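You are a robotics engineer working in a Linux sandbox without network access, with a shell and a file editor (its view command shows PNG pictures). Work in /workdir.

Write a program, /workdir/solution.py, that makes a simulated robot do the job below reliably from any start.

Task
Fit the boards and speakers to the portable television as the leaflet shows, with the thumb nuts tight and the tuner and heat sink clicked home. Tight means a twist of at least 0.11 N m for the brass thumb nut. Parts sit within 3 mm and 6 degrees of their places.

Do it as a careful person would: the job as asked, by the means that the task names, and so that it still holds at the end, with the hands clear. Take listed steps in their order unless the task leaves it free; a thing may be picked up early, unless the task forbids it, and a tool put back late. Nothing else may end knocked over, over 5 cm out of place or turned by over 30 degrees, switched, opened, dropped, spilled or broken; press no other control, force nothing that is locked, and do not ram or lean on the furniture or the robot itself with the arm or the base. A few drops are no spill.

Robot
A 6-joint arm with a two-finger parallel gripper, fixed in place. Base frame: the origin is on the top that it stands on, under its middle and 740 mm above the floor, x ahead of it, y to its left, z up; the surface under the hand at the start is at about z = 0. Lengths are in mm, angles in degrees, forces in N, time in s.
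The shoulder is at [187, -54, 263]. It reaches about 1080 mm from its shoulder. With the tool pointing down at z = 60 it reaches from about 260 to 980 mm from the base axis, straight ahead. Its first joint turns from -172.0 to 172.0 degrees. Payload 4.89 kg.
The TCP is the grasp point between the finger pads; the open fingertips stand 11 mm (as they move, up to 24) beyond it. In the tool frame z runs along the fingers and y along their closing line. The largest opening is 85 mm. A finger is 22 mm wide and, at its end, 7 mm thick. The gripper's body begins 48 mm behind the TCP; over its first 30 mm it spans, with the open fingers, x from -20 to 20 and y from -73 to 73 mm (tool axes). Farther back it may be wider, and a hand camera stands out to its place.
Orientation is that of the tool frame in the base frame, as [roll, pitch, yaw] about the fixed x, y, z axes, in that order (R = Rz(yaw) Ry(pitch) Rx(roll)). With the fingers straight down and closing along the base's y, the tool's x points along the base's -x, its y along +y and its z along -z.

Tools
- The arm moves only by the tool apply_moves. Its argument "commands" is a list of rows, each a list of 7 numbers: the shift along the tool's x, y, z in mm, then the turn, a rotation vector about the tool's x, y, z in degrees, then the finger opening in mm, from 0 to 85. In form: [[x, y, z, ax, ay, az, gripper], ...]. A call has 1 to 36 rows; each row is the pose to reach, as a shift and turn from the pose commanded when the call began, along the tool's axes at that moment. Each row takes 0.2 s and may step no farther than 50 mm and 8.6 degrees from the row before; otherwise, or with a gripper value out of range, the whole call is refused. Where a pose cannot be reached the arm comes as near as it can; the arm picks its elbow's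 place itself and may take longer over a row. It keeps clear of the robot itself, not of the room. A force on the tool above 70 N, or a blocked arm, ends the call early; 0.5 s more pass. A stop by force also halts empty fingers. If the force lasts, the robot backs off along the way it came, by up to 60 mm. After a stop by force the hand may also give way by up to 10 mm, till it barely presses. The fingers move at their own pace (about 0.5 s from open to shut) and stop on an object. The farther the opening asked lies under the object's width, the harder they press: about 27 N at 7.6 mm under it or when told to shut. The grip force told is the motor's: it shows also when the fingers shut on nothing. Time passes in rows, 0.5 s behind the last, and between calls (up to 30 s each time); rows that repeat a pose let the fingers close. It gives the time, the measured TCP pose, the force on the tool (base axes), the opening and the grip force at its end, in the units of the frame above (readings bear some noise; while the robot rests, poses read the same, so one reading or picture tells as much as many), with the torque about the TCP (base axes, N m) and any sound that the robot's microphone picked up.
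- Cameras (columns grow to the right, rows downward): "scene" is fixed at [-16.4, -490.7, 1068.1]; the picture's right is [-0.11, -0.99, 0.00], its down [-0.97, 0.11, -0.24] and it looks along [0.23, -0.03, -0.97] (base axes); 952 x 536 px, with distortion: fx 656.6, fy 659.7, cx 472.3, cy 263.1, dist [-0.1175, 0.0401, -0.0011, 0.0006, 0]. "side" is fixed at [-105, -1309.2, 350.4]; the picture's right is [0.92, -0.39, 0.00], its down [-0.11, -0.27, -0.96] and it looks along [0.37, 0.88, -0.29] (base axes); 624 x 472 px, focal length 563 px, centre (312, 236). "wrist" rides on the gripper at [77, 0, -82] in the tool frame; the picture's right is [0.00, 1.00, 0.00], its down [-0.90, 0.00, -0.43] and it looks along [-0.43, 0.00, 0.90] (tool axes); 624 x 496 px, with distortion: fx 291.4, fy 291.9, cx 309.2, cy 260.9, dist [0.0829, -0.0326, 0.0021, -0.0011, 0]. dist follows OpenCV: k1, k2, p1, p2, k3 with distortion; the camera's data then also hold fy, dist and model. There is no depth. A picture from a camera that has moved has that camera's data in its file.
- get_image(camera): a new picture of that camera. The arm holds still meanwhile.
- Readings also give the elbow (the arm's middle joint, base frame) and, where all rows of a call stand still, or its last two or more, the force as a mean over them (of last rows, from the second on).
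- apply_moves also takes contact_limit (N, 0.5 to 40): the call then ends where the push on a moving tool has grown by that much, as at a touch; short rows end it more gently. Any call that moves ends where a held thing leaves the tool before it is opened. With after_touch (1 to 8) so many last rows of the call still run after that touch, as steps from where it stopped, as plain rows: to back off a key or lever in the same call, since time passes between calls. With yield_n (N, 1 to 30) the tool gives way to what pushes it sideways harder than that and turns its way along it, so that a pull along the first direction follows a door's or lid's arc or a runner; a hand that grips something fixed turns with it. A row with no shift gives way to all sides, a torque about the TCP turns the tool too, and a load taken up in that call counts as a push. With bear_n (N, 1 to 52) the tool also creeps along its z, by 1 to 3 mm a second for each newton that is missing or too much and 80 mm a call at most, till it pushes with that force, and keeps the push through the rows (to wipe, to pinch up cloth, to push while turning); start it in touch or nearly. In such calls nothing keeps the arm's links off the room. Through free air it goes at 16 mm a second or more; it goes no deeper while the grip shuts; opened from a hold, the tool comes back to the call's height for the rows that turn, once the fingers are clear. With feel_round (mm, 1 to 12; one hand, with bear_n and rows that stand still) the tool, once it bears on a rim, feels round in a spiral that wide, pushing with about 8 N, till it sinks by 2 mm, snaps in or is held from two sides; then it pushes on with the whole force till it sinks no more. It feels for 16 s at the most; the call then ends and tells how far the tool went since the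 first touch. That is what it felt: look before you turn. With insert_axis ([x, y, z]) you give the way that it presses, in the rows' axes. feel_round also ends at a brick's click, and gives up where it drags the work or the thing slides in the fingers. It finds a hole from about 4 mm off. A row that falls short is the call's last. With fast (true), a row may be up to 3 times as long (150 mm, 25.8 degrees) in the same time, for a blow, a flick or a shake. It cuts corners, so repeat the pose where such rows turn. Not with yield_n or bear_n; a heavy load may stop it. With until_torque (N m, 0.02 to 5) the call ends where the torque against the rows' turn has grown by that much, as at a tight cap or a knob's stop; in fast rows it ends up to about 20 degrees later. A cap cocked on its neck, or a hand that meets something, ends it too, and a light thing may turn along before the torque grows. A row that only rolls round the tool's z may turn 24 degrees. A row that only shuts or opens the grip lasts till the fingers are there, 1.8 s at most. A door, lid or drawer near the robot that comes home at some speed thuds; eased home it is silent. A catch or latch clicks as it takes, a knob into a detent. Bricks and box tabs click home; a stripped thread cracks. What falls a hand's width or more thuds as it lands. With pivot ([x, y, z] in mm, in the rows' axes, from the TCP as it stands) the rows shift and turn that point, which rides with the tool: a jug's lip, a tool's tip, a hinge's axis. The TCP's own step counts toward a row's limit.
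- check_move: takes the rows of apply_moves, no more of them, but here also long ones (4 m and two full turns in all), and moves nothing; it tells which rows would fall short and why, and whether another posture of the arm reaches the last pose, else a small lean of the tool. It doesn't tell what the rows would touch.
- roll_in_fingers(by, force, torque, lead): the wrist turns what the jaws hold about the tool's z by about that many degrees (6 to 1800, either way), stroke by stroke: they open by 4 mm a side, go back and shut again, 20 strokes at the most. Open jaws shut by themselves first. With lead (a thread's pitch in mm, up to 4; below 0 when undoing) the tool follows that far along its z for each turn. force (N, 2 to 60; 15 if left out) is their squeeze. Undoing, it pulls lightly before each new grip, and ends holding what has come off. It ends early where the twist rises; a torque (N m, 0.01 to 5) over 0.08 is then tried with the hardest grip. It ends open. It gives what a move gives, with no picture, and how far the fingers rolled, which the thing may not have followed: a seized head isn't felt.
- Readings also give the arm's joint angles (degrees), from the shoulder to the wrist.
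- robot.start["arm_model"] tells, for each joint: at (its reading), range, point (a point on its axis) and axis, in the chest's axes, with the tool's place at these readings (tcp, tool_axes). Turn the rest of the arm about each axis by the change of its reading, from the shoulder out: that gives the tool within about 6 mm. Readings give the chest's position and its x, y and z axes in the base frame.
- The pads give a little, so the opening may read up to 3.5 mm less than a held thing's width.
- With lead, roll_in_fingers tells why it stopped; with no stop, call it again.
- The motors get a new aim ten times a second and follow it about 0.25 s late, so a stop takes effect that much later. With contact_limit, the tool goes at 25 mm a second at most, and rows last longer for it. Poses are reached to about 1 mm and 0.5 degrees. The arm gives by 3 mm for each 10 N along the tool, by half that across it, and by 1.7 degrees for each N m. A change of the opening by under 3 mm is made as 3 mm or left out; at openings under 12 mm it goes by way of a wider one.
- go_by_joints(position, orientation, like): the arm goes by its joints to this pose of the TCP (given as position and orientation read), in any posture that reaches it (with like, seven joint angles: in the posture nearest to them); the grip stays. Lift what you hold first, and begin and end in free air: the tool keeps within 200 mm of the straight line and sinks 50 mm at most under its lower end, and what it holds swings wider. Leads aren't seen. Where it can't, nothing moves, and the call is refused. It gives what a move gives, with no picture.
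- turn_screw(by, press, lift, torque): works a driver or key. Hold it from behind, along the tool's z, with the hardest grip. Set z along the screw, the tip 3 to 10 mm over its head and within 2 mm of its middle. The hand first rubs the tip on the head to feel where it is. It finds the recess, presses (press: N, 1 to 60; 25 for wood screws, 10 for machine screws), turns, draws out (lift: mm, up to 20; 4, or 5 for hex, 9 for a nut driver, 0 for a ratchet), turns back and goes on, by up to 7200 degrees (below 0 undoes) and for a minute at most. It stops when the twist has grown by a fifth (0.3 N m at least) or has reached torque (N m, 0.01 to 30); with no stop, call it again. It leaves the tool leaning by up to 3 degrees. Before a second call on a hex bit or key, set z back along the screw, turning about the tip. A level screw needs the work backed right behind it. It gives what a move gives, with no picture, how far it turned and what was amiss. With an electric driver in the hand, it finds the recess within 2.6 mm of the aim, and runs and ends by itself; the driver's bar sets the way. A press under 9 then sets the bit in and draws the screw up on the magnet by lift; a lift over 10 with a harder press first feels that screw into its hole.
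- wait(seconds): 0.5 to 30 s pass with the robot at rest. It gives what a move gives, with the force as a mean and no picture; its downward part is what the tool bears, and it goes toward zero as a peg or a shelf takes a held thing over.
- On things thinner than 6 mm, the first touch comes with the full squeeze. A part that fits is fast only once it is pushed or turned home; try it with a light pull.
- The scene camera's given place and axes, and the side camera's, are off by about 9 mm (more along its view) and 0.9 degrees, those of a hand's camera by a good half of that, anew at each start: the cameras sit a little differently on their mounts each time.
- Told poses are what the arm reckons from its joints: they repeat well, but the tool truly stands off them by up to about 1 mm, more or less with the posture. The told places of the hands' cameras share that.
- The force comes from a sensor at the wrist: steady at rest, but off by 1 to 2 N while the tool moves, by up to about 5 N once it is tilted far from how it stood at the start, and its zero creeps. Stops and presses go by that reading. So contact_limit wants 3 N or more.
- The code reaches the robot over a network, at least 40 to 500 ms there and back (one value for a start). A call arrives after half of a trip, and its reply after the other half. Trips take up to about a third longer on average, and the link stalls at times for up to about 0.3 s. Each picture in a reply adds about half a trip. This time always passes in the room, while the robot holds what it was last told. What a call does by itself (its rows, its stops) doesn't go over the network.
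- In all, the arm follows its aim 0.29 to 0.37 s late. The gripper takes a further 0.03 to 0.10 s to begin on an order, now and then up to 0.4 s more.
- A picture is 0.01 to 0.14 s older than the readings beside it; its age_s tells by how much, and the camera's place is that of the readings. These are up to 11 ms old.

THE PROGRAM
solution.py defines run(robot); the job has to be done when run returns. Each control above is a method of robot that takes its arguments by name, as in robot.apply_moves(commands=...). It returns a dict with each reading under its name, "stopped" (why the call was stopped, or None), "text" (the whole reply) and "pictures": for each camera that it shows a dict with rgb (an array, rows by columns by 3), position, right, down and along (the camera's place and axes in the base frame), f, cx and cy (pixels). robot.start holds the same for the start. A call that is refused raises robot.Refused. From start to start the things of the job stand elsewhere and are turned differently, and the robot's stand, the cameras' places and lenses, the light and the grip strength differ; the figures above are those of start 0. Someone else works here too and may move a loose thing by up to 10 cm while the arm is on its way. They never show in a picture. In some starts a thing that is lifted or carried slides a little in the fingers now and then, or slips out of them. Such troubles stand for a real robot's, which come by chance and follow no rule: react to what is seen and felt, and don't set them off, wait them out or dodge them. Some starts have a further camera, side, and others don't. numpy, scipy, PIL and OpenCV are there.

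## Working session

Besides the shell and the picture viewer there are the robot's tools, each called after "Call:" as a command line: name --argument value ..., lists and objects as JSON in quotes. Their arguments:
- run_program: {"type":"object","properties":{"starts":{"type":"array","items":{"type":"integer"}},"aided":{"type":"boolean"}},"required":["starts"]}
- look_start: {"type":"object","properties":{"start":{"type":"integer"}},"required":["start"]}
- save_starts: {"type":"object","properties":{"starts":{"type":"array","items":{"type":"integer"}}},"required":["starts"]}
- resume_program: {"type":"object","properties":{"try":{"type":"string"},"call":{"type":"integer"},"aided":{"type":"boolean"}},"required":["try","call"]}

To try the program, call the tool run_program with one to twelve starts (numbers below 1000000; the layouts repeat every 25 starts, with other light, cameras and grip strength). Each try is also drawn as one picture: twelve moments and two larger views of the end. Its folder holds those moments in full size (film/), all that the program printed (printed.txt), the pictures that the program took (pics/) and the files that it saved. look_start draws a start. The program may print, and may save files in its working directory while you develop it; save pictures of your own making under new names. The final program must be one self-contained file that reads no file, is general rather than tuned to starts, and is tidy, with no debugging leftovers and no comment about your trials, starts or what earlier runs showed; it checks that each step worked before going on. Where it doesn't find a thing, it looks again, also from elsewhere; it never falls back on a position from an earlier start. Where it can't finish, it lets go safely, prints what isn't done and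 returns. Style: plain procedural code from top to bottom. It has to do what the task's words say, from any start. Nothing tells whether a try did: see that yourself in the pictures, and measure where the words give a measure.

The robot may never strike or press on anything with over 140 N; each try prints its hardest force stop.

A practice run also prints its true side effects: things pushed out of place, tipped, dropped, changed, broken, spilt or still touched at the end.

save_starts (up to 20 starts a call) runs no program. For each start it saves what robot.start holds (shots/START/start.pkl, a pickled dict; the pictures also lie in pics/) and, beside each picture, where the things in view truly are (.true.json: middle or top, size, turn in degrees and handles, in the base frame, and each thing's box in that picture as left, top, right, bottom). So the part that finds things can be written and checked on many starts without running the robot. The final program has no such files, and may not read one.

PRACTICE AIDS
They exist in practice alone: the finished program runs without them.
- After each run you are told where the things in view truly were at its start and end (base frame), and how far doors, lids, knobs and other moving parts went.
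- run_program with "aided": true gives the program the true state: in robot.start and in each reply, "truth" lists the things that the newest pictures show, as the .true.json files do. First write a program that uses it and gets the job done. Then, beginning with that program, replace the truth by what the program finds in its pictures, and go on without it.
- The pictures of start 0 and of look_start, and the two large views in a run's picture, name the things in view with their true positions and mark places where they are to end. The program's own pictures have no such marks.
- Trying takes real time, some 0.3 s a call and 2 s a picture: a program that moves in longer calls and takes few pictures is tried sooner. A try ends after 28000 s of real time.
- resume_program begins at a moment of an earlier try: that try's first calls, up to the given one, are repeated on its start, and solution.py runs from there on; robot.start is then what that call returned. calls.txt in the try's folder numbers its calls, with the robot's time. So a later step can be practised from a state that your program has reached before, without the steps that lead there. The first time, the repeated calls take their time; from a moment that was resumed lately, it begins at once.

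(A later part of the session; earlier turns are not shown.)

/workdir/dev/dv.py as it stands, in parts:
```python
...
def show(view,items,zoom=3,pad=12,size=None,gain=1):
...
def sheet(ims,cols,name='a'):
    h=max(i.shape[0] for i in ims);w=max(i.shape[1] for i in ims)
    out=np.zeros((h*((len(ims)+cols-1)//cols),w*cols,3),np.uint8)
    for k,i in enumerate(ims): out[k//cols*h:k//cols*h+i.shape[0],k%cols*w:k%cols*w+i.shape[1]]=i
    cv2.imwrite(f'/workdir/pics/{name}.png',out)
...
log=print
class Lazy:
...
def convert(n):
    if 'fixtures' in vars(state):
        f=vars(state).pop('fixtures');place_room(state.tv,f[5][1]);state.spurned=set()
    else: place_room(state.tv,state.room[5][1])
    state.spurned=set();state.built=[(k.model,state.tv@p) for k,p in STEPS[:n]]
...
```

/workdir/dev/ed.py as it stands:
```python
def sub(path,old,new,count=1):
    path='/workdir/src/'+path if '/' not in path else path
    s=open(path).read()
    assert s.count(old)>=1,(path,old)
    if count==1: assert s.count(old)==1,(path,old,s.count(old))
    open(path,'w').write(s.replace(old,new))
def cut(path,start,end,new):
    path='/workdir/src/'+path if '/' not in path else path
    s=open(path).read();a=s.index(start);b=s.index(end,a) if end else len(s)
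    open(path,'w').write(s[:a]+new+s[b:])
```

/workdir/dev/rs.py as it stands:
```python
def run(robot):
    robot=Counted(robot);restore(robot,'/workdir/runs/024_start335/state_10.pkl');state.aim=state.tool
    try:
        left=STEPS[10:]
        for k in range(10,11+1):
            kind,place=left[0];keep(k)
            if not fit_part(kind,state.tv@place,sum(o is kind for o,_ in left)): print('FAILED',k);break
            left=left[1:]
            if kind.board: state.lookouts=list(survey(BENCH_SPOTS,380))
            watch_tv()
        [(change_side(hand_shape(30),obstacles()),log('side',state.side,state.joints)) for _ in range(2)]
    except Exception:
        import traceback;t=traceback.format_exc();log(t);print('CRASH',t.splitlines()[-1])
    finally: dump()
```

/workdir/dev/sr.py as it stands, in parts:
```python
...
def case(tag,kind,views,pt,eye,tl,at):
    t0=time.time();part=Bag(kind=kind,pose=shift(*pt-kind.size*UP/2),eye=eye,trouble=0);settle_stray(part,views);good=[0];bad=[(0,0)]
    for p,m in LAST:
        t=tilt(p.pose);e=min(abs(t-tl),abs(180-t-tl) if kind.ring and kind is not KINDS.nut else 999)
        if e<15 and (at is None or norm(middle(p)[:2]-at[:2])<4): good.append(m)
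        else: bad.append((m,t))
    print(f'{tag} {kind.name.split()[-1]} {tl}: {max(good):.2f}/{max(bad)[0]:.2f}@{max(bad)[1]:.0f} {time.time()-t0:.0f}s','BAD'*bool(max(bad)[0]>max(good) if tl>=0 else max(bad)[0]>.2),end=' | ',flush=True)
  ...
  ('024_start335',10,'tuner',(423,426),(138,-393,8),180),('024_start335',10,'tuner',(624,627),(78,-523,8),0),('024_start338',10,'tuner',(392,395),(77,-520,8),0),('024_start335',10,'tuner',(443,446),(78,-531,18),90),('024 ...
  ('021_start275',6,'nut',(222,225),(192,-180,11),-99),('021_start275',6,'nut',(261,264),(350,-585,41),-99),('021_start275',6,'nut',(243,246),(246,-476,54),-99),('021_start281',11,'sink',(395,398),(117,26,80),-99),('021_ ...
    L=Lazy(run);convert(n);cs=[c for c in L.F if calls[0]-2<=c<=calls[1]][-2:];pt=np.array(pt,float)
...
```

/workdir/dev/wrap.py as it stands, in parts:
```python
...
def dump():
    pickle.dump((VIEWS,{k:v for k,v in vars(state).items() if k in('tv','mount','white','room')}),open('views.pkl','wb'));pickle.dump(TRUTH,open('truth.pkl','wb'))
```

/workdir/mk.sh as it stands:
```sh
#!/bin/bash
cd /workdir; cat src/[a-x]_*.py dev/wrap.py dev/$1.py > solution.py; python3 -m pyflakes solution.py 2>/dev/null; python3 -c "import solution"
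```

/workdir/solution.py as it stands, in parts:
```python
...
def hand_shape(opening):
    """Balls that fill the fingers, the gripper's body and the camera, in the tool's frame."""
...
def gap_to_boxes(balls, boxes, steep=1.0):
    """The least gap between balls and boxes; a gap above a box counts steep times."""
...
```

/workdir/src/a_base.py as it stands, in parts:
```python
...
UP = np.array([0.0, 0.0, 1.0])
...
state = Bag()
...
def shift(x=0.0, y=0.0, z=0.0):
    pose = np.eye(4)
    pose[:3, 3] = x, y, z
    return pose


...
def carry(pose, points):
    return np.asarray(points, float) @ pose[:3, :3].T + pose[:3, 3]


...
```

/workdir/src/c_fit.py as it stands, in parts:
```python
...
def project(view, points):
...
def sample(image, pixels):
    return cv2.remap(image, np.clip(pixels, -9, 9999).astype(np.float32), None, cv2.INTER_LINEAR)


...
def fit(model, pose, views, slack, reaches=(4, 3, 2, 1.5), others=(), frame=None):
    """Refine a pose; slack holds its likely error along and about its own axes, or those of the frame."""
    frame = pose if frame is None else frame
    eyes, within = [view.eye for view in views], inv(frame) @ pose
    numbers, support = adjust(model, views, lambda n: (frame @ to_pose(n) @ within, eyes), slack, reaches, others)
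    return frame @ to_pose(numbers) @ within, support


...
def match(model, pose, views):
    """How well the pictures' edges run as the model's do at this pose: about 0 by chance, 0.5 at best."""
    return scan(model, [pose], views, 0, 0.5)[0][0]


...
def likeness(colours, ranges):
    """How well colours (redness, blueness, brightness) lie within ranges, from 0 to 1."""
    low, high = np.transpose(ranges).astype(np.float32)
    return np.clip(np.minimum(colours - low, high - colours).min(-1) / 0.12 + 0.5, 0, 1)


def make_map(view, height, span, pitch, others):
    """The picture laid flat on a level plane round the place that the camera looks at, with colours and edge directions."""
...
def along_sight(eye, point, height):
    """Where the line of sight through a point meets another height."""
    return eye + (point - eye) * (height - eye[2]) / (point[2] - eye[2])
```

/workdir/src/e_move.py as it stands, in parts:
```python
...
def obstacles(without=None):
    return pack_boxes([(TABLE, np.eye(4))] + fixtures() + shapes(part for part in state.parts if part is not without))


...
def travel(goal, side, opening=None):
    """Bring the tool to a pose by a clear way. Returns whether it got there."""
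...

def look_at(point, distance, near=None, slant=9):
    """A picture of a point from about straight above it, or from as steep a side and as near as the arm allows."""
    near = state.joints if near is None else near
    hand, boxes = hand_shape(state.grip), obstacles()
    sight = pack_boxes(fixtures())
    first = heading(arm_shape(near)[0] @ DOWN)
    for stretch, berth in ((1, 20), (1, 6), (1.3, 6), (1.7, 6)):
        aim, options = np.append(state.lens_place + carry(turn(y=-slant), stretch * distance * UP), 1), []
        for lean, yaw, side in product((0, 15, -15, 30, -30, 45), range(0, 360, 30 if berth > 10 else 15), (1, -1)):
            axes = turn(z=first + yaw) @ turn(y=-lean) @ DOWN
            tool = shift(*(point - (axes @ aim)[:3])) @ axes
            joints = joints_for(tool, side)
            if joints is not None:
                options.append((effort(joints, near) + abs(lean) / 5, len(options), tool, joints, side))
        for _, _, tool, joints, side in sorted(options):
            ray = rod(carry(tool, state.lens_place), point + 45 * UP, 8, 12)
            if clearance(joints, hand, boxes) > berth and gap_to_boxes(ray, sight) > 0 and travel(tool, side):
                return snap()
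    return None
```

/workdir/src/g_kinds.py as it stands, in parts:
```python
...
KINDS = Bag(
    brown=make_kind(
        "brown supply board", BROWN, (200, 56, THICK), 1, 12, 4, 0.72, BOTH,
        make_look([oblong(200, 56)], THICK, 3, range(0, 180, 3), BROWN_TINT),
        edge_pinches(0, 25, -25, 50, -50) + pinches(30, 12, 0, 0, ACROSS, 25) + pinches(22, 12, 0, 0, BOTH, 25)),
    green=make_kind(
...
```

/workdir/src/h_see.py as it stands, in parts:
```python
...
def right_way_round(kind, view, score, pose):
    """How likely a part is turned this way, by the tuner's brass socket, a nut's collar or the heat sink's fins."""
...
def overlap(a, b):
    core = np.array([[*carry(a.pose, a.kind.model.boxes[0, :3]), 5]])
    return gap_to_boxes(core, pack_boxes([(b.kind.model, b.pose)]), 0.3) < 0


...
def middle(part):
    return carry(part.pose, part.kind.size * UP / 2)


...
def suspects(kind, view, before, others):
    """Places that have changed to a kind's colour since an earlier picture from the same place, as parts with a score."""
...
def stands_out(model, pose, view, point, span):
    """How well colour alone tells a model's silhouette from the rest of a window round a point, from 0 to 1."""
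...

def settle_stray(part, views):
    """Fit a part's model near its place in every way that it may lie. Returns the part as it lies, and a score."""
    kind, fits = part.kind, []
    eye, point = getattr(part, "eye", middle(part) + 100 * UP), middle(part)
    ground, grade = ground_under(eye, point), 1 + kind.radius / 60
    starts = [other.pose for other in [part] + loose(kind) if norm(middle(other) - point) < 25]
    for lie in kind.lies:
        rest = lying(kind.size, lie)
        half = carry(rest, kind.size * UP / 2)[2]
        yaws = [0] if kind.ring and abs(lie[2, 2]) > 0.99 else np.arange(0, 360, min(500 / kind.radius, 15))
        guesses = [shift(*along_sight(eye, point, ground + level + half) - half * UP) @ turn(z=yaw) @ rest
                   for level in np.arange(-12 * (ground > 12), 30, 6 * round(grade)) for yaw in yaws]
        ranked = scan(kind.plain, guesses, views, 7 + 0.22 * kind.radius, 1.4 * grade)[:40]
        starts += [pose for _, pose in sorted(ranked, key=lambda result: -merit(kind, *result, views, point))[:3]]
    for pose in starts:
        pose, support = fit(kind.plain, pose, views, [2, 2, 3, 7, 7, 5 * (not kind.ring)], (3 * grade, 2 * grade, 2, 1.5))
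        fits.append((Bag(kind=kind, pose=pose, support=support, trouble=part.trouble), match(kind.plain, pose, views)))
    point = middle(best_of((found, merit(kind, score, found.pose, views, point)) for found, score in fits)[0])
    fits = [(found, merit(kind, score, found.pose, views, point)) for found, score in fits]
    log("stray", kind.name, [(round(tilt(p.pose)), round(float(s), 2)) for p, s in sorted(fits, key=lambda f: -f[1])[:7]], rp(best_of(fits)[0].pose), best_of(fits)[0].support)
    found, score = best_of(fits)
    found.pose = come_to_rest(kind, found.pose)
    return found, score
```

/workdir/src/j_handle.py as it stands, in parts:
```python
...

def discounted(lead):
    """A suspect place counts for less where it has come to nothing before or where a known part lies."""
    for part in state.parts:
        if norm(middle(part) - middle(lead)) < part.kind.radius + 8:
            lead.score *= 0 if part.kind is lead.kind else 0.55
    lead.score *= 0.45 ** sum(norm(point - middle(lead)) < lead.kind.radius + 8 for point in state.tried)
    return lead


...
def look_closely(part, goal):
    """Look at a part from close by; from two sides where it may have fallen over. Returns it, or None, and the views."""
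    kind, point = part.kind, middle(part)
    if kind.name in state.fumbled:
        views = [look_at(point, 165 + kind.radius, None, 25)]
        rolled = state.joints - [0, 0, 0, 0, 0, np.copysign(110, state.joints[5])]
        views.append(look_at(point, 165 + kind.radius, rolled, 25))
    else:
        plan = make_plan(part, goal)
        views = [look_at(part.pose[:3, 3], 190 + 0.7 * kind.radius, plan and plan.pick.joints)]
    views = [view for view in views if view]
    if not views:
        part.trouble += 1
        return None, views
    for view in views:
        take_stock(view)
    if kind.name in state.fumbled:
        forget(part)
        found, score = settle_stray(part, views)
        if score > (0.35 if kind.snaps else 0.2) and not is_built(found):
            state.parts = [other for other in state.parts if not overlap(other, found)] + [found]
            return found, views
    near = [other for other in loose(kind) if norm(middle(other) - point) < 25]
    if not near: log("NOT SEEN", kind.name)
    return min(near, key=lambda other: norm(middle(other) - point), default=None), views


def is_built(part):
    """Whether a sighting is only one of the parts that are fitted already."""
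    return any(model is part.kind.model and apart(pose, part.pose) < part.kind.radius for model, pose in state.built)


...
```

View /workdir/pics/a.png

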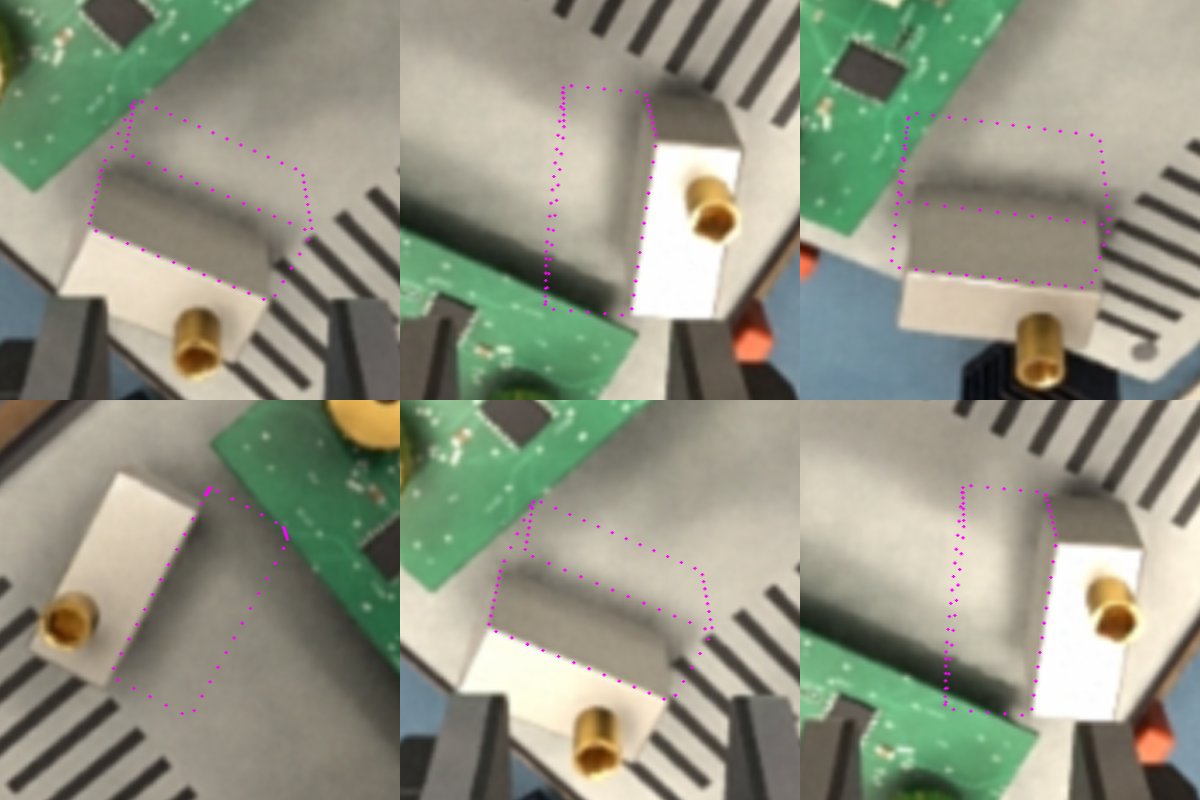

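```bash
cd /workdir; cp -r src bak/src_1200; ls /tmp/events.pkl; python3 - <<'E'
import sys;sys.path.insert(0,'dev')
from ed import *
sub('dev/sr.py',"  ('021_start275',6,'nut',(222,225)","  ('029_start375',10,'tuner',(381,384),(313,-562,42),90),('029_start375',10,'tuner',(448,451),(313,-562,42),90),\n  ('021_start275',6,'nut',(222,225)")
E
cd dev; (timeout 280 python3 sr.py 0 > /tmp/o0 2>&1 &  timeout 280 python3 sr.py 1 > /tmp/o1 2>&1; wait); cat /tmp/o0; echo; cat /tmp/o1; echo; cd ..; sed -i 's/views, 7 + 0.22 \* kind.radius, 1.4 \* grade)/views, min(6 + 0.9 * kind.radius, 30), 1.4 * grade)/' src/h_see.py; grep -n "6 + 0.9" src/h_see.py
```

```text
/tmp/events.pkl
305 nut 90: 0.33/0.29@137 3s  | 275 nut 180: 0.53/0.42@2 4s  | 281 speaker 90: 0.44/0.25@170 14s  | 281 spacer 0: 0.24/0.15@93 2s  | 281 sink 0: 0.78/0.60@18 15s  | 301 tuner 0: 0.76/0.46@179 9s  | 336 nut 90: 0.31/0.28@41 4s  | 336 nut 180: 0.43/0.37@2 4s  | 336 nut 90: 0.34/0.21@177 3s  | 336 nut 0: 0.48/0.40@47 3s  | 338 nut 0: 0.51/0.43@175 3s  | 330 nut 0: 0.59/0.44@47 3s  | 335 tuner 180: 0.63/0.42@0 9s  | 335 tuner 0: 0.66/0.61@179 9s  | 338 tuner 0: 0.77/0.58@179 9s  | 335 tuner 90: 0.67/0.15@34 9s  | 330 spacer 0: 0.33/0.19@91 2s  | 330 board 0: 0.71/0.34@18 16s  | 375 tuner 90: 0.08/0.08@29 14s  | 375 tuner 90: 0.16/0.12@0 14s  | 275 nut -99: 0.00/0.10@135 5s  | 275 nut -99: 0.00/0.12@90 6s  | 275 nut -99: 0.00/0.07@90 5s  | 281 sink -99: 0.00/0.28@31 21s BAD | 281 speaker -99: 0.00/0.14@95 15s  | 305 nut -99: 0.00/0.10@0 4s  | 335 tuner -99: 0.00/0.29@90 12s BAD | 
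0 speaker 0: 0.41/0.33@178 18s  | 1 nut 90: 0.30/0.20@178 3s  | 2 nut 0: 0.52/0.35@131 4s  | 3 bush 0: 0.67/0.38@44 2s  | 4 bush 90: 0.49/0.36@45 2s  | 5 spacer 180: 0.54/0.26@39 2s  | 6 spacer 90: 0.56/0.44@1 2s  | 7 speaker 90: 0.21/0.14@174 16s  | 8 nut 144: 0.49/0.40@40 3s  | 9 nut 90: 0.41/0.28@44 3s  | 10 bush 49: 0.48/0.39@3 2s  | 11 bush 180: 0.61/0.37@38 2s  | 12 spacer 90: 0.53/0.45@1 2s  | 13 spacer 90: 0.44/0.36@3 2s  | 14 spacer 0: 0.58/0.31@35 2s  | 15 board 0: 0.70/0.38@18 20s  | 16 speaker 0: 0.68/0.60@179 18s  | 17 spacer 0: 0.57/0.35@33 2s  | 18 spacer 0: 0.58/0.31@42 2s  | 19 spacer 0: 0.60/0.31@47 2s  | 20 speaker 90: 0.39/0.27@91 20s  | 21 speaker 90: 0.49/0.21@175 28s  | 22 nut 0: 0.56/0.34@46 6s  | 23 bush 0: 0.68/0.45@46 2s  | 24 bush 180: 0.65/0.35@51 2s  | 25 spacer 0: 0.59/0.29@49 3s  | 26 spacer 90: 0.46/0.34@0 2s  | 
169:        ranked = scan(kind.plain, guesses, views, min(6 + 0.9 * kind.radius, 30), 1.4 * grade)[:40]
```

```bash
cd /workdir/dev; (timeout 570 python3 sr.py 0 > /tmp/n0 2>&1 &  timeout 570 python3 sr.py 1 > /tmp/n1 2>&1; wait); cat /tmp/n0; echo; cat /tmp/n1
```

```text
305 nut 90: 0.31/0.30@2 5s  | 275 nut 180: 0.53/0.42@2 5s  | 281 speaker 90: 0.46/0.25@171 28s  | 281 spacer 0: 0.24/0.15@93 3s  | 281 sink 0: 0.74/0.61@18 52s  | 301 tuner 0: 0.76/0.46@179 33s  | 336 nut 90: 0.33/0.27@175 5s  | 336 nut 180: 0.43/0.38@1 7s  | 336 nut 90: 0.35/0.22@175 6s  | 336 nut 0: 0.47/0.40@44 5s  | 338 nut 0: 0.51/0.46@175 4s  | 330 nut 0: 0.59/0.43@47 5s  | 335 tuner 180: 0.62/0.42@0 21s  | 335 tuner 0: 0.66/0.61@179 20s  | 338 tuner 0: 0.78/0.58@179 19s  | 335 tuner 90: 0.67/0.17@177 17s  | 330 spacer 0: 0.33/0.19@89 3s  | 330 board 0: 0.71/0.35@17 17s  | 375 tuner 90: 0.18/0.19@180 24s BAD | 375 tuner 90: 0.31/0.19@19 26s  | 275 nut -99: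 0.00/0.14@142 4s  | 275 nut -99: 0.00/0.12@90 5s  | 275 nut -99: 0.00/0.09@44 6s  | 281 sink -99: 0.00/0.31@31 57s BAD | 281 speaker -99: 0.00/0.14@90 28s  | 305 nut -99: 0.00/0.13@90 5s  | 335 tuner -99: 0.00/0.21@90 25s BAD | 
0 speaker 0: 0.41/0.33@178 46s  | 1 nut 90: 0.26/0.38@0 4s BAD | 2 nut 0: 0.53/0.35@177 5s  | 3 bush 0: 0.66/0.38@45 2s  | 4 bush 90: 0.50/0.34@48 2s  | 5 spacer 180: 0.54/0.29@40 2s  | 6 spacer 90: 0.56/0.44@1 2s  | 7 speaker 90: 0.16/0.14@179 49s  | 8 nut 144: 0.50/0.40@41 6s  | 9 nut 90: 0.41/0.28@138 7s  | 10 bush 49: 0.48/0.43@8 2s  | 11 bush 180: 0.61/0.40@35 2s  | 12 spacer 90: 0.53/0.45@1 3s  | 13 spacer 90: 0.44/0.36@2 4s  | 14 spacer 0: 0.58/0.32@44 3s  | 15 board 0: 0.70/0.26@10 29s  | 16 speaker 0: 0.68/0.60@179 53s  | 17 spacer 0: 0.57/0.34@33 2s  | 18 spacer 0: 0.58/0.31@43 3s  | 19 spacer 0: 0.60/0.33@47 4s  | 20 speaker 90: 0.39/0.27@91 42s  | 21 speaker 90: 0.52/0.21@175 41s  | 22 nut 0: 0.57/0.35@49 5s  | 23 bush 0: 0.68/0.42@48 3s  | 24 bush 180: 0.64/0.37@38 3s  | 25 spacer 0: 0.59/0.29@48 3s  | 26 spacer 90: 0.47/0.35@3 3s  | 
```

```bash
cd /workdir; cat > /tmp/t2.py <<'E'
exec(open('/workdir/dev/dv.py').read())
L=Lazy('029_start375');convert(10);kind=KINDS.tuner;state.last_known=shift(288,-546,117)
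view,before=L[378],L[353];others=[]
flat, eye = make_map(view, 8, 1.1 * view.eye[2, 3], 1.2, others), view.eye[:3, 3]
now, then = (cv2.GaussianBlur(np.log(sample(v.rgb, project(v, flat.points)) + 25), (0, 0), 1.2) for v in (view, before))
change = norm(now - then - np.median((now - then)[flat.visible > 0.5], axis=0), axis=2)
c2 = np.clip((change - norm(np.gradient(then, axis=(0, 1)), axis=(0, 3))) / 0.1 - 0.7, 0, 1) * (flat.visible > 0.99)
c3 = c2 * (0.2 + likeness(flat.colours, kind.look.colour))
score = cv2.GaussianBlur(c3, (0, 0), 0.45 * kind.radius / flat.pitch)
p=along_sight(eye,np.array([313,-562,42.]),8);y,x=np.unravel_index(norm(flat.points-p,axis=2).argmin(),score.shape)
def crop(a,g=255):
    a=np.clip(a[y-60:y+60,x-60:x+60]*g,0,255).astype(np.uint8)
    if a.ndim==2:a=np.dstack([a]*3)
    return cv2.resize(a[:,:,::-1],(360,360))
sheet([crop(np.exp(now)-25,1),crop(np.exp(then)-25,1),crop(flat.visible),crop(change,500),crop(c2),crop(likeness(flat.colours, kind.look.colour)),crop(c3),crop(score)],4)
print([(s.score,middle(s)) for s in suspects(kind,view,before,[])])
E
python3 /tmp/t2.py
```

```text
[(np.float64(0.3805204687950342), array([ 312.67, -561.56,   42.  ]))]
```

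View /workdir/pics/a.png

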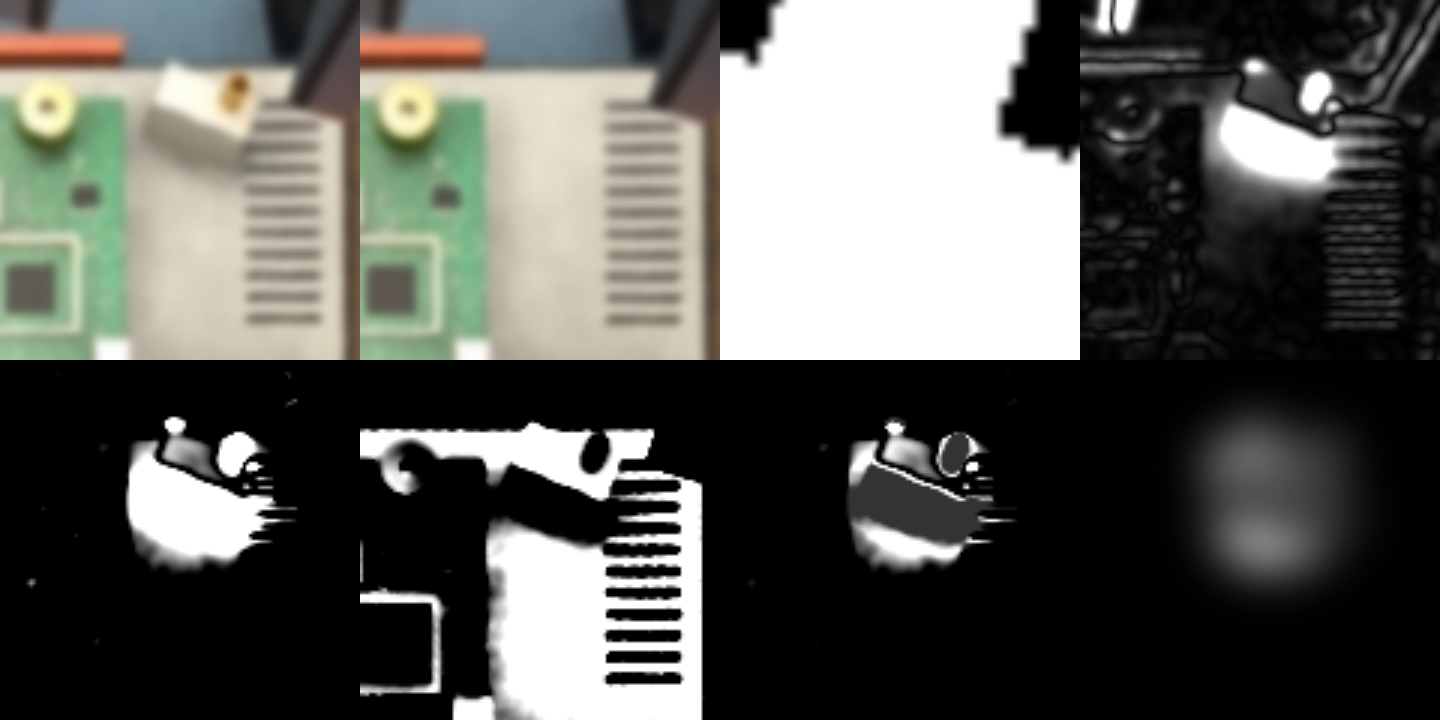

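```bash
cd /workdir; cp bak/src_1200/h_see.py src/h_see.py; cat > /tmp/t2.py <<'E'
exec(open('/workdir/dev/dv.py').read())
L=Lazy('029_start375');convert(10);kind=KINDS.tuner
vs=[L[c] for c in (381,384,448,451,520,523)]
for pair in (vs[2:4],vs[:2],vs[4:]):
  for pt in ([321,-582,42.],[318,-574,42.]):
    part=Bag(kind=kind,pose=shift(*np.array(pt)-kind.size*UP/2),eye=L[378].eye[:3,3],trouble=0)
    f,s=settle_stray(part,pair);print(middle(f),f.pose[2,:3])
    if pair[0] is vs[2] and pt[0]==321: g=f
p,s=fit(kind.plain,g.pose,vs,[2,2,3,7,7,5]);print(p,s,carry(p,[0,0,8]))
pickle.dump(p,open('/tmp/p375.pkl','wb'))
for v in vs: print(v.call,match(kind.plain,p,[v]),stands_out(kind.model,p,v,carry(p,[0,0,8]),1.3*kind.radius+10),right_way_round(kind,v,0,p))
sheet([show(v,[(kind.model,p)],size=400,pad=25) for v in vs],3)
E
python3 /tmp/t2.py
```

```text
stray tuner [(90, 0.37), (90, 0.31), (89, 0.31), (90, 0.28), (90, 0.27), (86, 0.2), (88, 0.16)] [ 320.68 -573.9    46.64 -158.3    90.42] 0.7218805533770791
[ 323.64 -581.34   46.  ] [-0. -1. -0.]
stray tuner [(90, 0.37), (90, 0.37), (90, 0.28), (90, 0.28), (90, 0.2), (90, 0.17), (21, 0.13)] [ 320.65 -573.89   46.64 -158.13   90.33] 0.6822290625177145
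[ 323.64 -581.31   46.  ] [-0. -1. -0.]
stray tuner [(176, 0.19), (90, 0.18), (3, 0.18), (2, 0.18), (176, 0.18), (18, 0.17), (17, 0.16)] [ 322.08 -586.32   56.91 -157.63  176.24] 0.5461046348149914
[ 322.12 -585.8    48.93] [-0.  0. -1.]
stray tuner [(94, 0.2), (92, 0.15), (90, 0.14), (91, 0.12), (92, 0.12), (92, 0.12), (90, 0.12)] [ 317.75 -574.32   45.7  -158.75   94.33] 0.5665466982868638
[ 320.64 -581.76   46.  ] [ 0. -1. -0.]
stray tuner [(90, 0.19), (176, 0.17), (3, 0.17), (2, 0.17), (176, 0.17), (18, 0.16), (18, 0.15)] [ 317.61 -574.9    46.12 -156.89   89.86] 0.6234326949966952
[ 320.75 -582.26   46.  ] [ 0. -1.  0.]
stray tuner [(90, 0.19), (90, 0.15), (91, 0.14), (91, 0.13), (179, 0.12), (175, 0.11), (92, 0.11)] [ 317.57 -574.96   46.09 -156.77   89.82] 0.6188210028244215
[ 320.72 -582.31   46.  ] [ 0. -1.  0.]
[[  -0.93    0.01    0.38  320.57]
 [  -0.38    0.     -0.93 -573.97]
 [  -0.01   -1.      0.01   46.45]
 [   0.      0.      0.      1.  ]] 0.4990791423906226 [ 323.59 -581.38   46.5 ]
381 0.16306177793348509 0.15457049970659387 0.9058395624160767
384 0.26233134347057674 0.12353465897002114 0.7479756673177084
448 0.4489669763009438 0.27738935357554906 0.9690259297688802
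451 0.3652583424499086 0.4005599400115759 1.444244424502055
520 0.13748578458304697 0.12441770637602578 0.8950806061426798
523 0.2316672818515144 0.08451286643710387 0.7181331316630045
```

View /workdir/pics/a.png

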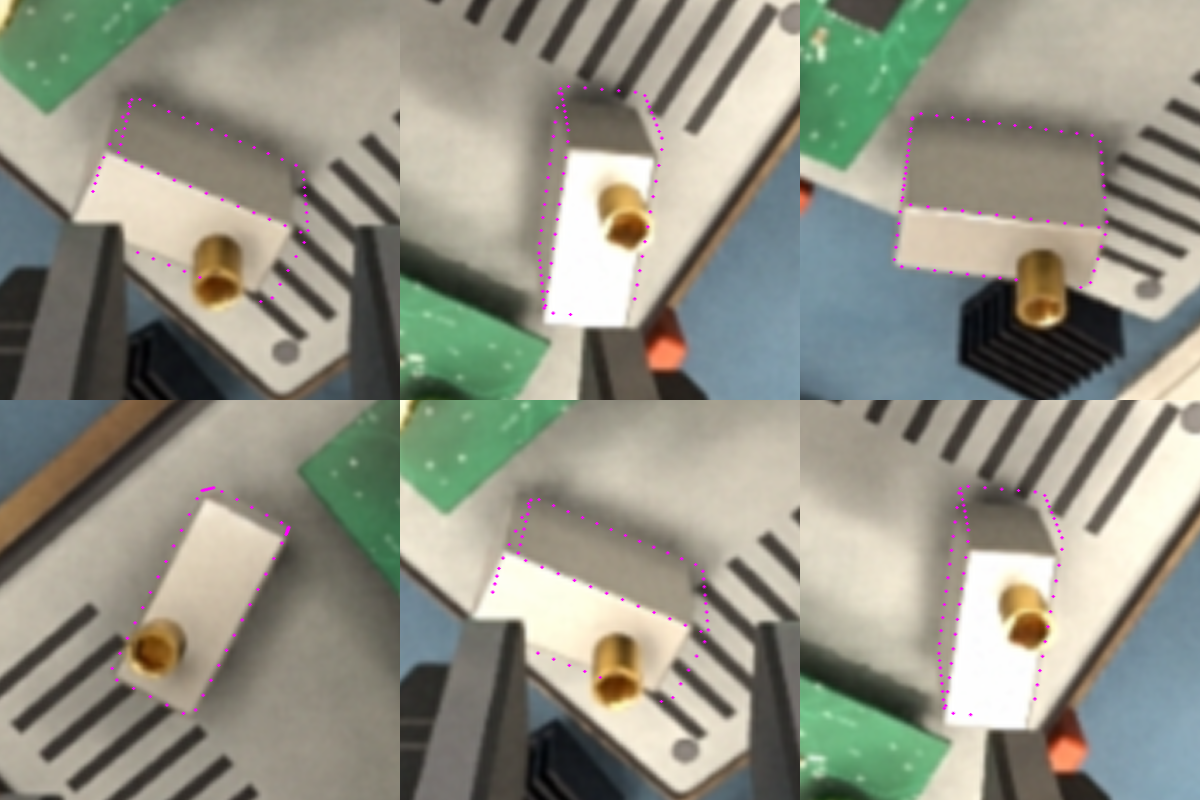

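```bash
cd /workdir; python3 - <<'E'
import sys;sys.path.insert(0,'dev')
from ed import *
sub('h_see.py','def settle_stray(part, views):\n    """Fit a part\'s model near its place in every way that it may lie. Returns the part as it lies, and a score."""',
 'def settle_stray(part, views, span):\n    """Fit a part\'s model within a span of its place, in every way that it may lie. Returns the part and a score."""')
sub('h_see.py','views, 7 + 0.22 * kind.radius, 1.4 * grade)','views, span, 1.4 * grade)')
sub('e_move.py','def look_at(point, distance, near=None, slant=9):','def look_at(point, distance, near=None, slant=9, opening=None):')
sub('e_move.py','hand, boxes = hand_shape(state.grip), obstacles()\n    sight','hand, boxes = hand_shape(opening or state.grip), obstacles()\n    sight')
sub('e_move.py','gap_to_boxes(ray, sight) > 0 and travel(tool, side):','gap_to_boxes(ray, sight) > 0 and travel(tool, side, opening):')
sub('j_handle.py','165 + kind.radius, None, 25)]','165 + kind.radius, None, 25, 65)]')
sub('j_handle.py','165 + kind.radius, rolled, 25))','165 + kind.radius, rolled, 25, 65))')
sub('j_handle.py','''        found, score = settle_stray(part, views)
        if score > (0.35 if kind.snaps else 0.2) and not is_built(found):
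            state.parts = [other for other in state.parts if not overlap(other, found)] + [found]
            return found, views
''','''        # A place that is the best lead for a second time needs less proof.
        proof = (0.35 if kind.snaps else 0.2) * (0.7 if visits(part) > 1 else 1)
        for span in (7 + 0.22 * kind.radius, 10 + 0.8 * min(kind.radius, 35)):
            found, score = settle_stray(part, views, span)
            if score > proof and not is_built(found):
                state.parts = [other for other in state.parts if not overlap(other, found)] + [found]
                return found, views
''')
sub('j_handle.py','''def discounted(lead):''','''def visits(lead):
    """How often the search has led to this place."""
    return sum(norm(point - middle(lead)) < lead.kind.radius + 8 for point in state.tried)


def discounted(lead):''')
sub('j_handle.py','0.45 ** sum(norm(point - middle(lead)) < lead.kind.radius + 8 for point in state.tried)','0.45 ** visits(lead)')
sub('dev/sr.py','settle_stray(part,views)','settle_stray(part,views,7+.22*kind.radius)')
E
cat rs.sh; ./rs.sh 029_start375 10 11; grep -n "KEPT 10" runs/029_start375/log.txt; tail -20 solution.py
```

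```text
#!/bin/bash
cd /workdir; sed -e "s/@RUN@/$1/g; s/@N@/$2/g; s/@LAST@/$3/g; s/@EXTRA@/${4:-pass}/" dev/rs.tmpl > dev/rs.py; ./mk.sh rs; grep "KEPT $2\$" runs/$1/log.txt
[353 1366] KEPT 10
181:[353 1366] KEPT 10

_snap=snap;VIEWS=[]
def snap():
    v=_snap();v.call=CALLS[0];VIEWS.append(dict(call=CALLS[0],told=v.told,tool=state.tool,opening=state.reply['opening'],mount=state.mount));return v
def dump():
    pickle.dump((VIEWS,{k:v for k,v in vars(state).items() if k in('tv','mount','white','room')}),open('views.pkl','wb'));pickle.dump(TRUTH,open('truth.pkl','wb'))
def run(robot):
    robot=Counted(robot);restore(robot,'/workdir/runs/029_start375/state_10.pkl');state.aim=state.tool
    try:
        left=STEPS[10:]
        for k in range(10,11+1):
            kind,place=left[0];keep(k)
            if not fit_part(kind,state.tv@place,sum(o is kind for o,_ in left)): print('FAILED',k);break
            left=left[1:]
            if kind.board: state.lookouts=list(survey(BENCH_SPOTS,380))
            watch_tv()
        pass
    except Exception:
        import traceback;t=traceback.format_exc();log(t);print('CRASH',t.splitlines()[-1])
    finally: dump()
```

```bash
cd /workdir; sed -i "s/;state.aim=state.tool$/;state.aim=state.tool;state.parts=[p for p in state.parts if p.kind is not KINDS.tuner];state.fumbled.add('tuner');state.last_known=state.tool;state.grip=27;CALLS[0]=366/" dev/rs.py; ./mk.sh rs; sed -n 364,370p runs/029_start375/calls.txt
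```

```text
364 1386.6 s apply_moves
365 1387.1 s check_move
366 1391.9 s apply_moves
367 1393.4 s check_move
368 1395.8 s apply_moves
369 1401.2 s go_by_joints
370 1401.6 s check_move
```

Call:
resume_program --try "029_start375" --call 366

```text
start 375: the program ran to its end; ended at 1808 s after 160 calls; force stops 0; side effects: none; picture: runs/031_start375/film.png
truly, at the start (base frame, mm): white spacer middle [198.0, -813.0, 6.0], turned -177.0 degrees; blue bush middle [41.0, -798.0, 5.0], turned 176.0 degrees; white spacer middle [145.0, -792.0, 6.0], turned -52.0 degrees; blue bush middle [64.0, -655.0, 5.0], turned -121.0 degrees; white spacer middle [173.0, -682.0, 6.0], turned -92.0 degrees; blue bush middle [73.0, -570.0, 5.0], turned 80.0 degrees; white spacer middle [104.0, -631.0, 6.0], turned -170.0 degrees; blue bush middle [108.0, -876.0, 5.0], turned -144.0 degrees; slim speaker middle [411.0, -191.0, 12.0], turned 164.0 degrees; slim speaker middle [316.0, -737.0, 12.0], turned 166.0 degrees; brown supply board middle [232.0, -180.0, 28.0], turned 0.0 degrees; green signal board middle [232.0, -90.0, 23.0], turned 0.0 degrees; brass thumb nut middle [324.0, -799.0, 7.0], turned -24.0 degrees; brass thumb nut middle [280.0, -801.0, 7.0], turned -101.0 degrees; brass thumb nut middle [239.0, -671.0, 7.0], turned -133.0 degrees; brass thumb nut middle [383.0, -846.0, 7.0], turned -92.0 degrees
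truly, at the end (base frame, mm): white spacer middle [265.0, -578.0, 40.0], turned 169.0 degrees; blue bush middle [41.0, -798.0, 5.0], turned 176.0 degrees; white spacer middle [265.0, -403.0, 40.0], turned -82.0 degrees; blue bush middle [64.0, -655.0, 5.0], turned -121.0 degrees; white spacer middle [338.0, -478.0, 40.0], turned -90.0 degrees; blue bush middle [73.0, -570.0, 5.0], turned 80.0 degrees; white spacer middle [337.0, -302.0, 40.0], turned -141.0 degrees; blue bush middle [108.0, -876.0, 5.0], turned -144.0 degrees; slim speaker middle [411.0, -191.0, 12.0], turned 164.0 degrees; slim speaker middle [316.0, -737.0, 12.0], turned 166.0 degrees; brown supply board middle [337.0, -390.0, 58.0], turned -90.0 degrees; green signal board middle [266.0, -490.0, 53.0], turned -90.0 degrees; brass thumb nut middle [337.0, -478.0, 54.0], turned -5.0 degrees; brass thumb nut middle [265.0, -402.0, 54.0], turned -40.0 degrees; brass thumb nut middle [337.0, -302.0, 54.0], turned -92.0 degrees; brass thumb nut middle [265.0, -578.0, 55.0], turned -51.0 degrees
```

```bash
cd /workdir; cat runs/031_start375/printed.txt; grep -v survey runs/031_start375/log.txt | cut -c1-190
```

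```text
[366 1392] KEPT 10
[372 1405] search tuner 0 1 199 []
[378 1420] search tuner 0 1 353 [(0.36, [313.0, -562.0, 42.0])]
[384 1432] stray tuner [(94, 0.1), (94, 0.09), (87, 0.09), (85, 0.09), (85, 0.08), (30, 0.08), (92, 0.08)] [ 324.3  -585.46   34.5  -159.58   93.85] 0.28
[384 1432] stray tuner [(90, 0.22), (175, 0.21), (97, 0.2), (97, 0.2), (3, 0.19), (88, 0.19), (179, 0.17)] [ 317.59 -574.86   46.3  -156.45   90.38] 0.58
[384 1432] NOT SEEN tuner
[390 1474] search tuner 0 1 199 []
[396 1488] search tuner 0 1 353 [(0.16, [312.0, -562.0, 42.0])]
[402 1504] search tuner 0 1 202 [(0.16, [312.0, -562.0, 42.0])]
[405 1512] search tuner 0 1 190 [(0.16, [312.0, -562.0, 42.0])]
[408 1521] search tuner 0 1 196 [(0.16, [312.0, -562.0, 42.0])]
[411 1529] search tuner 0 1 193 [(0.16, [312.0, -562.0, 42.0])]
[451 1618] stray tuner [(90, 0.19), (90, 0.17), (91, 0.14), (6, 0.14), (8, 0.13), (8, 0.13), (13, 0.12)] [ 314.41 -559.6    46.16   21.91   90.33] 0.57
[451 1618] stray tuner [(91, 0.37), (90, 0.29), (90, 0.28), (90, 0.26), (19, 0.22), (90, 0.22), (19, 0.19)] [ 320.75 -574.26   46.03 -158.17   90.66] 0.68
[456 1660] look tuner [ 320.75 -574.26   46.   -158.17   90.  ] 0.68 grip 29.0 36 cost 56.41 1
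[457 1660] recheck [ 321.07 -573.44   46.19 -158.08   90.51] [-0.61 -0.19 -0.64 -0.51 -0.09 -0.09] 0.52
[459 1664] creep [-0.12 -0.42 -0.04] [-1.3, 1.8, 0.7]  None
[460 1666] grip 36.0 27.2 [-1.6, 1.7, 0.9]
[461 1666] recheck [ 320.78 -573.43   46.63 -158.13   90.4 ] [ 0.11 -0.18 -0.19  0.13 -0.01 -0.38] 0.42
[462 1668] creep [ 0.08 -0.32 -0.14] [-2.1, 2.1, -0.2]  None
[462 1668] CARRY FAILED 0 None 36.0 [ 332.4 -602.2   68.   111.9  139.5]
[466 1679] hand [-0.04  0.01  0.24 -1.27  0.07  0.02] 0.58  36.0
[467 1684] creep [ 0.62 -0.53  2.65] [-2.3, 2.5, 2.6] stopped in row 14: the force o None
[467 1684] PUT ASIDE [ -13.97 -518.59    2.74   -0.07    0.38] 0
[475 1694] stray tuner [(1, 0.74), (1, 0.74), (2, 0.66), (1, 0.63), (177, 0.52), (177, 0.46), (177, 0.45)] [ -14.42 -518.37    0.88    0.34    0.89] 0.71
[478 1715] look tuner [ -14.37 -518.48    0.      0.34    0.  ] 0.71 grip 35.5 24 cost 52.86 1
[479 1715] recheck [ -13.79 -518.23    0.     -0.64    0.  ] [ 0.58  0.25  0.   -0.    0.   -0.98] 0.68
[481 1720] creep [-0.13 -0.02  0.1 ] [-1.6, 0.4, -0.1]  None
[482 1721] grip 23.9 29.8 [-1.6, 0.8, -0.3]
[483 1721] recheck [ -13.77 -518.4     0.38   -1.24    0.  ] [ 0.34 -0.18  0.   -0.    0.   -0.35] 0.64
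[484 1723] creep [-0.13  0.08  0.2 ] [-1.6, 0.6, -1.4]  None
[487 1732] hand [-0.16 -0.11 -3.34 -0.12  0.02  0.07] 0.6 SLID 23.9
[487 1732] tv [ 0.44 -0.02  0.15 -0.01  0.01  0.06] 0.7
[489 1737] creep [0.58 0.16 2.62] [-0.9, 0.8, 0.1] stopped in row 8: the force on None
[494 1746] creep [ 0.36 -0.21  1.58] [-0.3, -0.5, 1.3] stopped in row 11: the force o None
[495 1746]   ! apply_moves stopped in row 20: the force on the tool changed by as much as was asked; the commanded pose now lies on the row's line, as far along as the tool got snap  [ 257. 
[495 1751] creep [ 0.36 -0.21 20.48] [-0.5, -0.4, 1.6] stopped in row 20: the force o snap
[499 1755] KEPT 11
[504 1764] look heat sink [ 374.16 -650.14    0.     80.46    0.  ] 0.88 grip 5.0 30 cost 8.02 1
[505 1764] recheck [ 373.94 -650.26    0.    -99.44    0.  ] [ 0.16 -0.19  0.    0.    0.    0.1 ] 0.81
[507 1768] creep [ 0.08 -0.34 -0.11] [-0.4, -0.6, 0.3]  None
[508 1770] grip 30.1 29.2 [-0.6, -0.6, 1.2]
[509 1770] recheck [ 374.33 -650.71   -0.09  -99.3     0.  ] [0.4  0.38 0.   0.   0.   0.12] 0.74
[510 1772] creep [ 0.08 -0.44 -0.41] [-0.4, -0.8, 0.2]  None
[513 1778] hand [-0.06  0.11 -0.04  0.    0.1   0.04] 0.56  30.1
[513 1778] tv [ 0.37 -0.41 -0.44 -0.01  0.01 -0.05] 0.79
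[515 1782] creep [0.28 0.14 8.8 ] [-0.4, -0.4, 1.2] stopped in row 4: the force on None
[515 1782] BLOCKED 4.8
[516 1782]   ! apply_moves stopped in row 3: it sank and bears again, or is held from two sides; the commanded pose is now the measured one None  [ 260. -521.   81.]
[516 1789] felt [ 2.93 -0.03 -2.9 ] [-1.6, -0.4, 1.5] stopped in row 3: it sank and bears again, or is held from two sides; the commanded pose is now the measured one
[521 1798] creep [ 0.05  0.14 -0.25] [-0.5, -0.8, 1.6]  None
[522 1798]   ! apply_moves stopped in row 20: the force on the tool changed by as much as was asked; the commanded pose now lies on the row's line, as far along as the tool got snap  [ 260. 
[522 1803] creep [ 0.15  0.04 18.75] [-0.8, -0.5, 1.7] stopped in row 20: the force o snap
```

```bash
cd /workdir; ./mk.sh m9; cp -r src bak/src_1230
```

```text
(no output)
```

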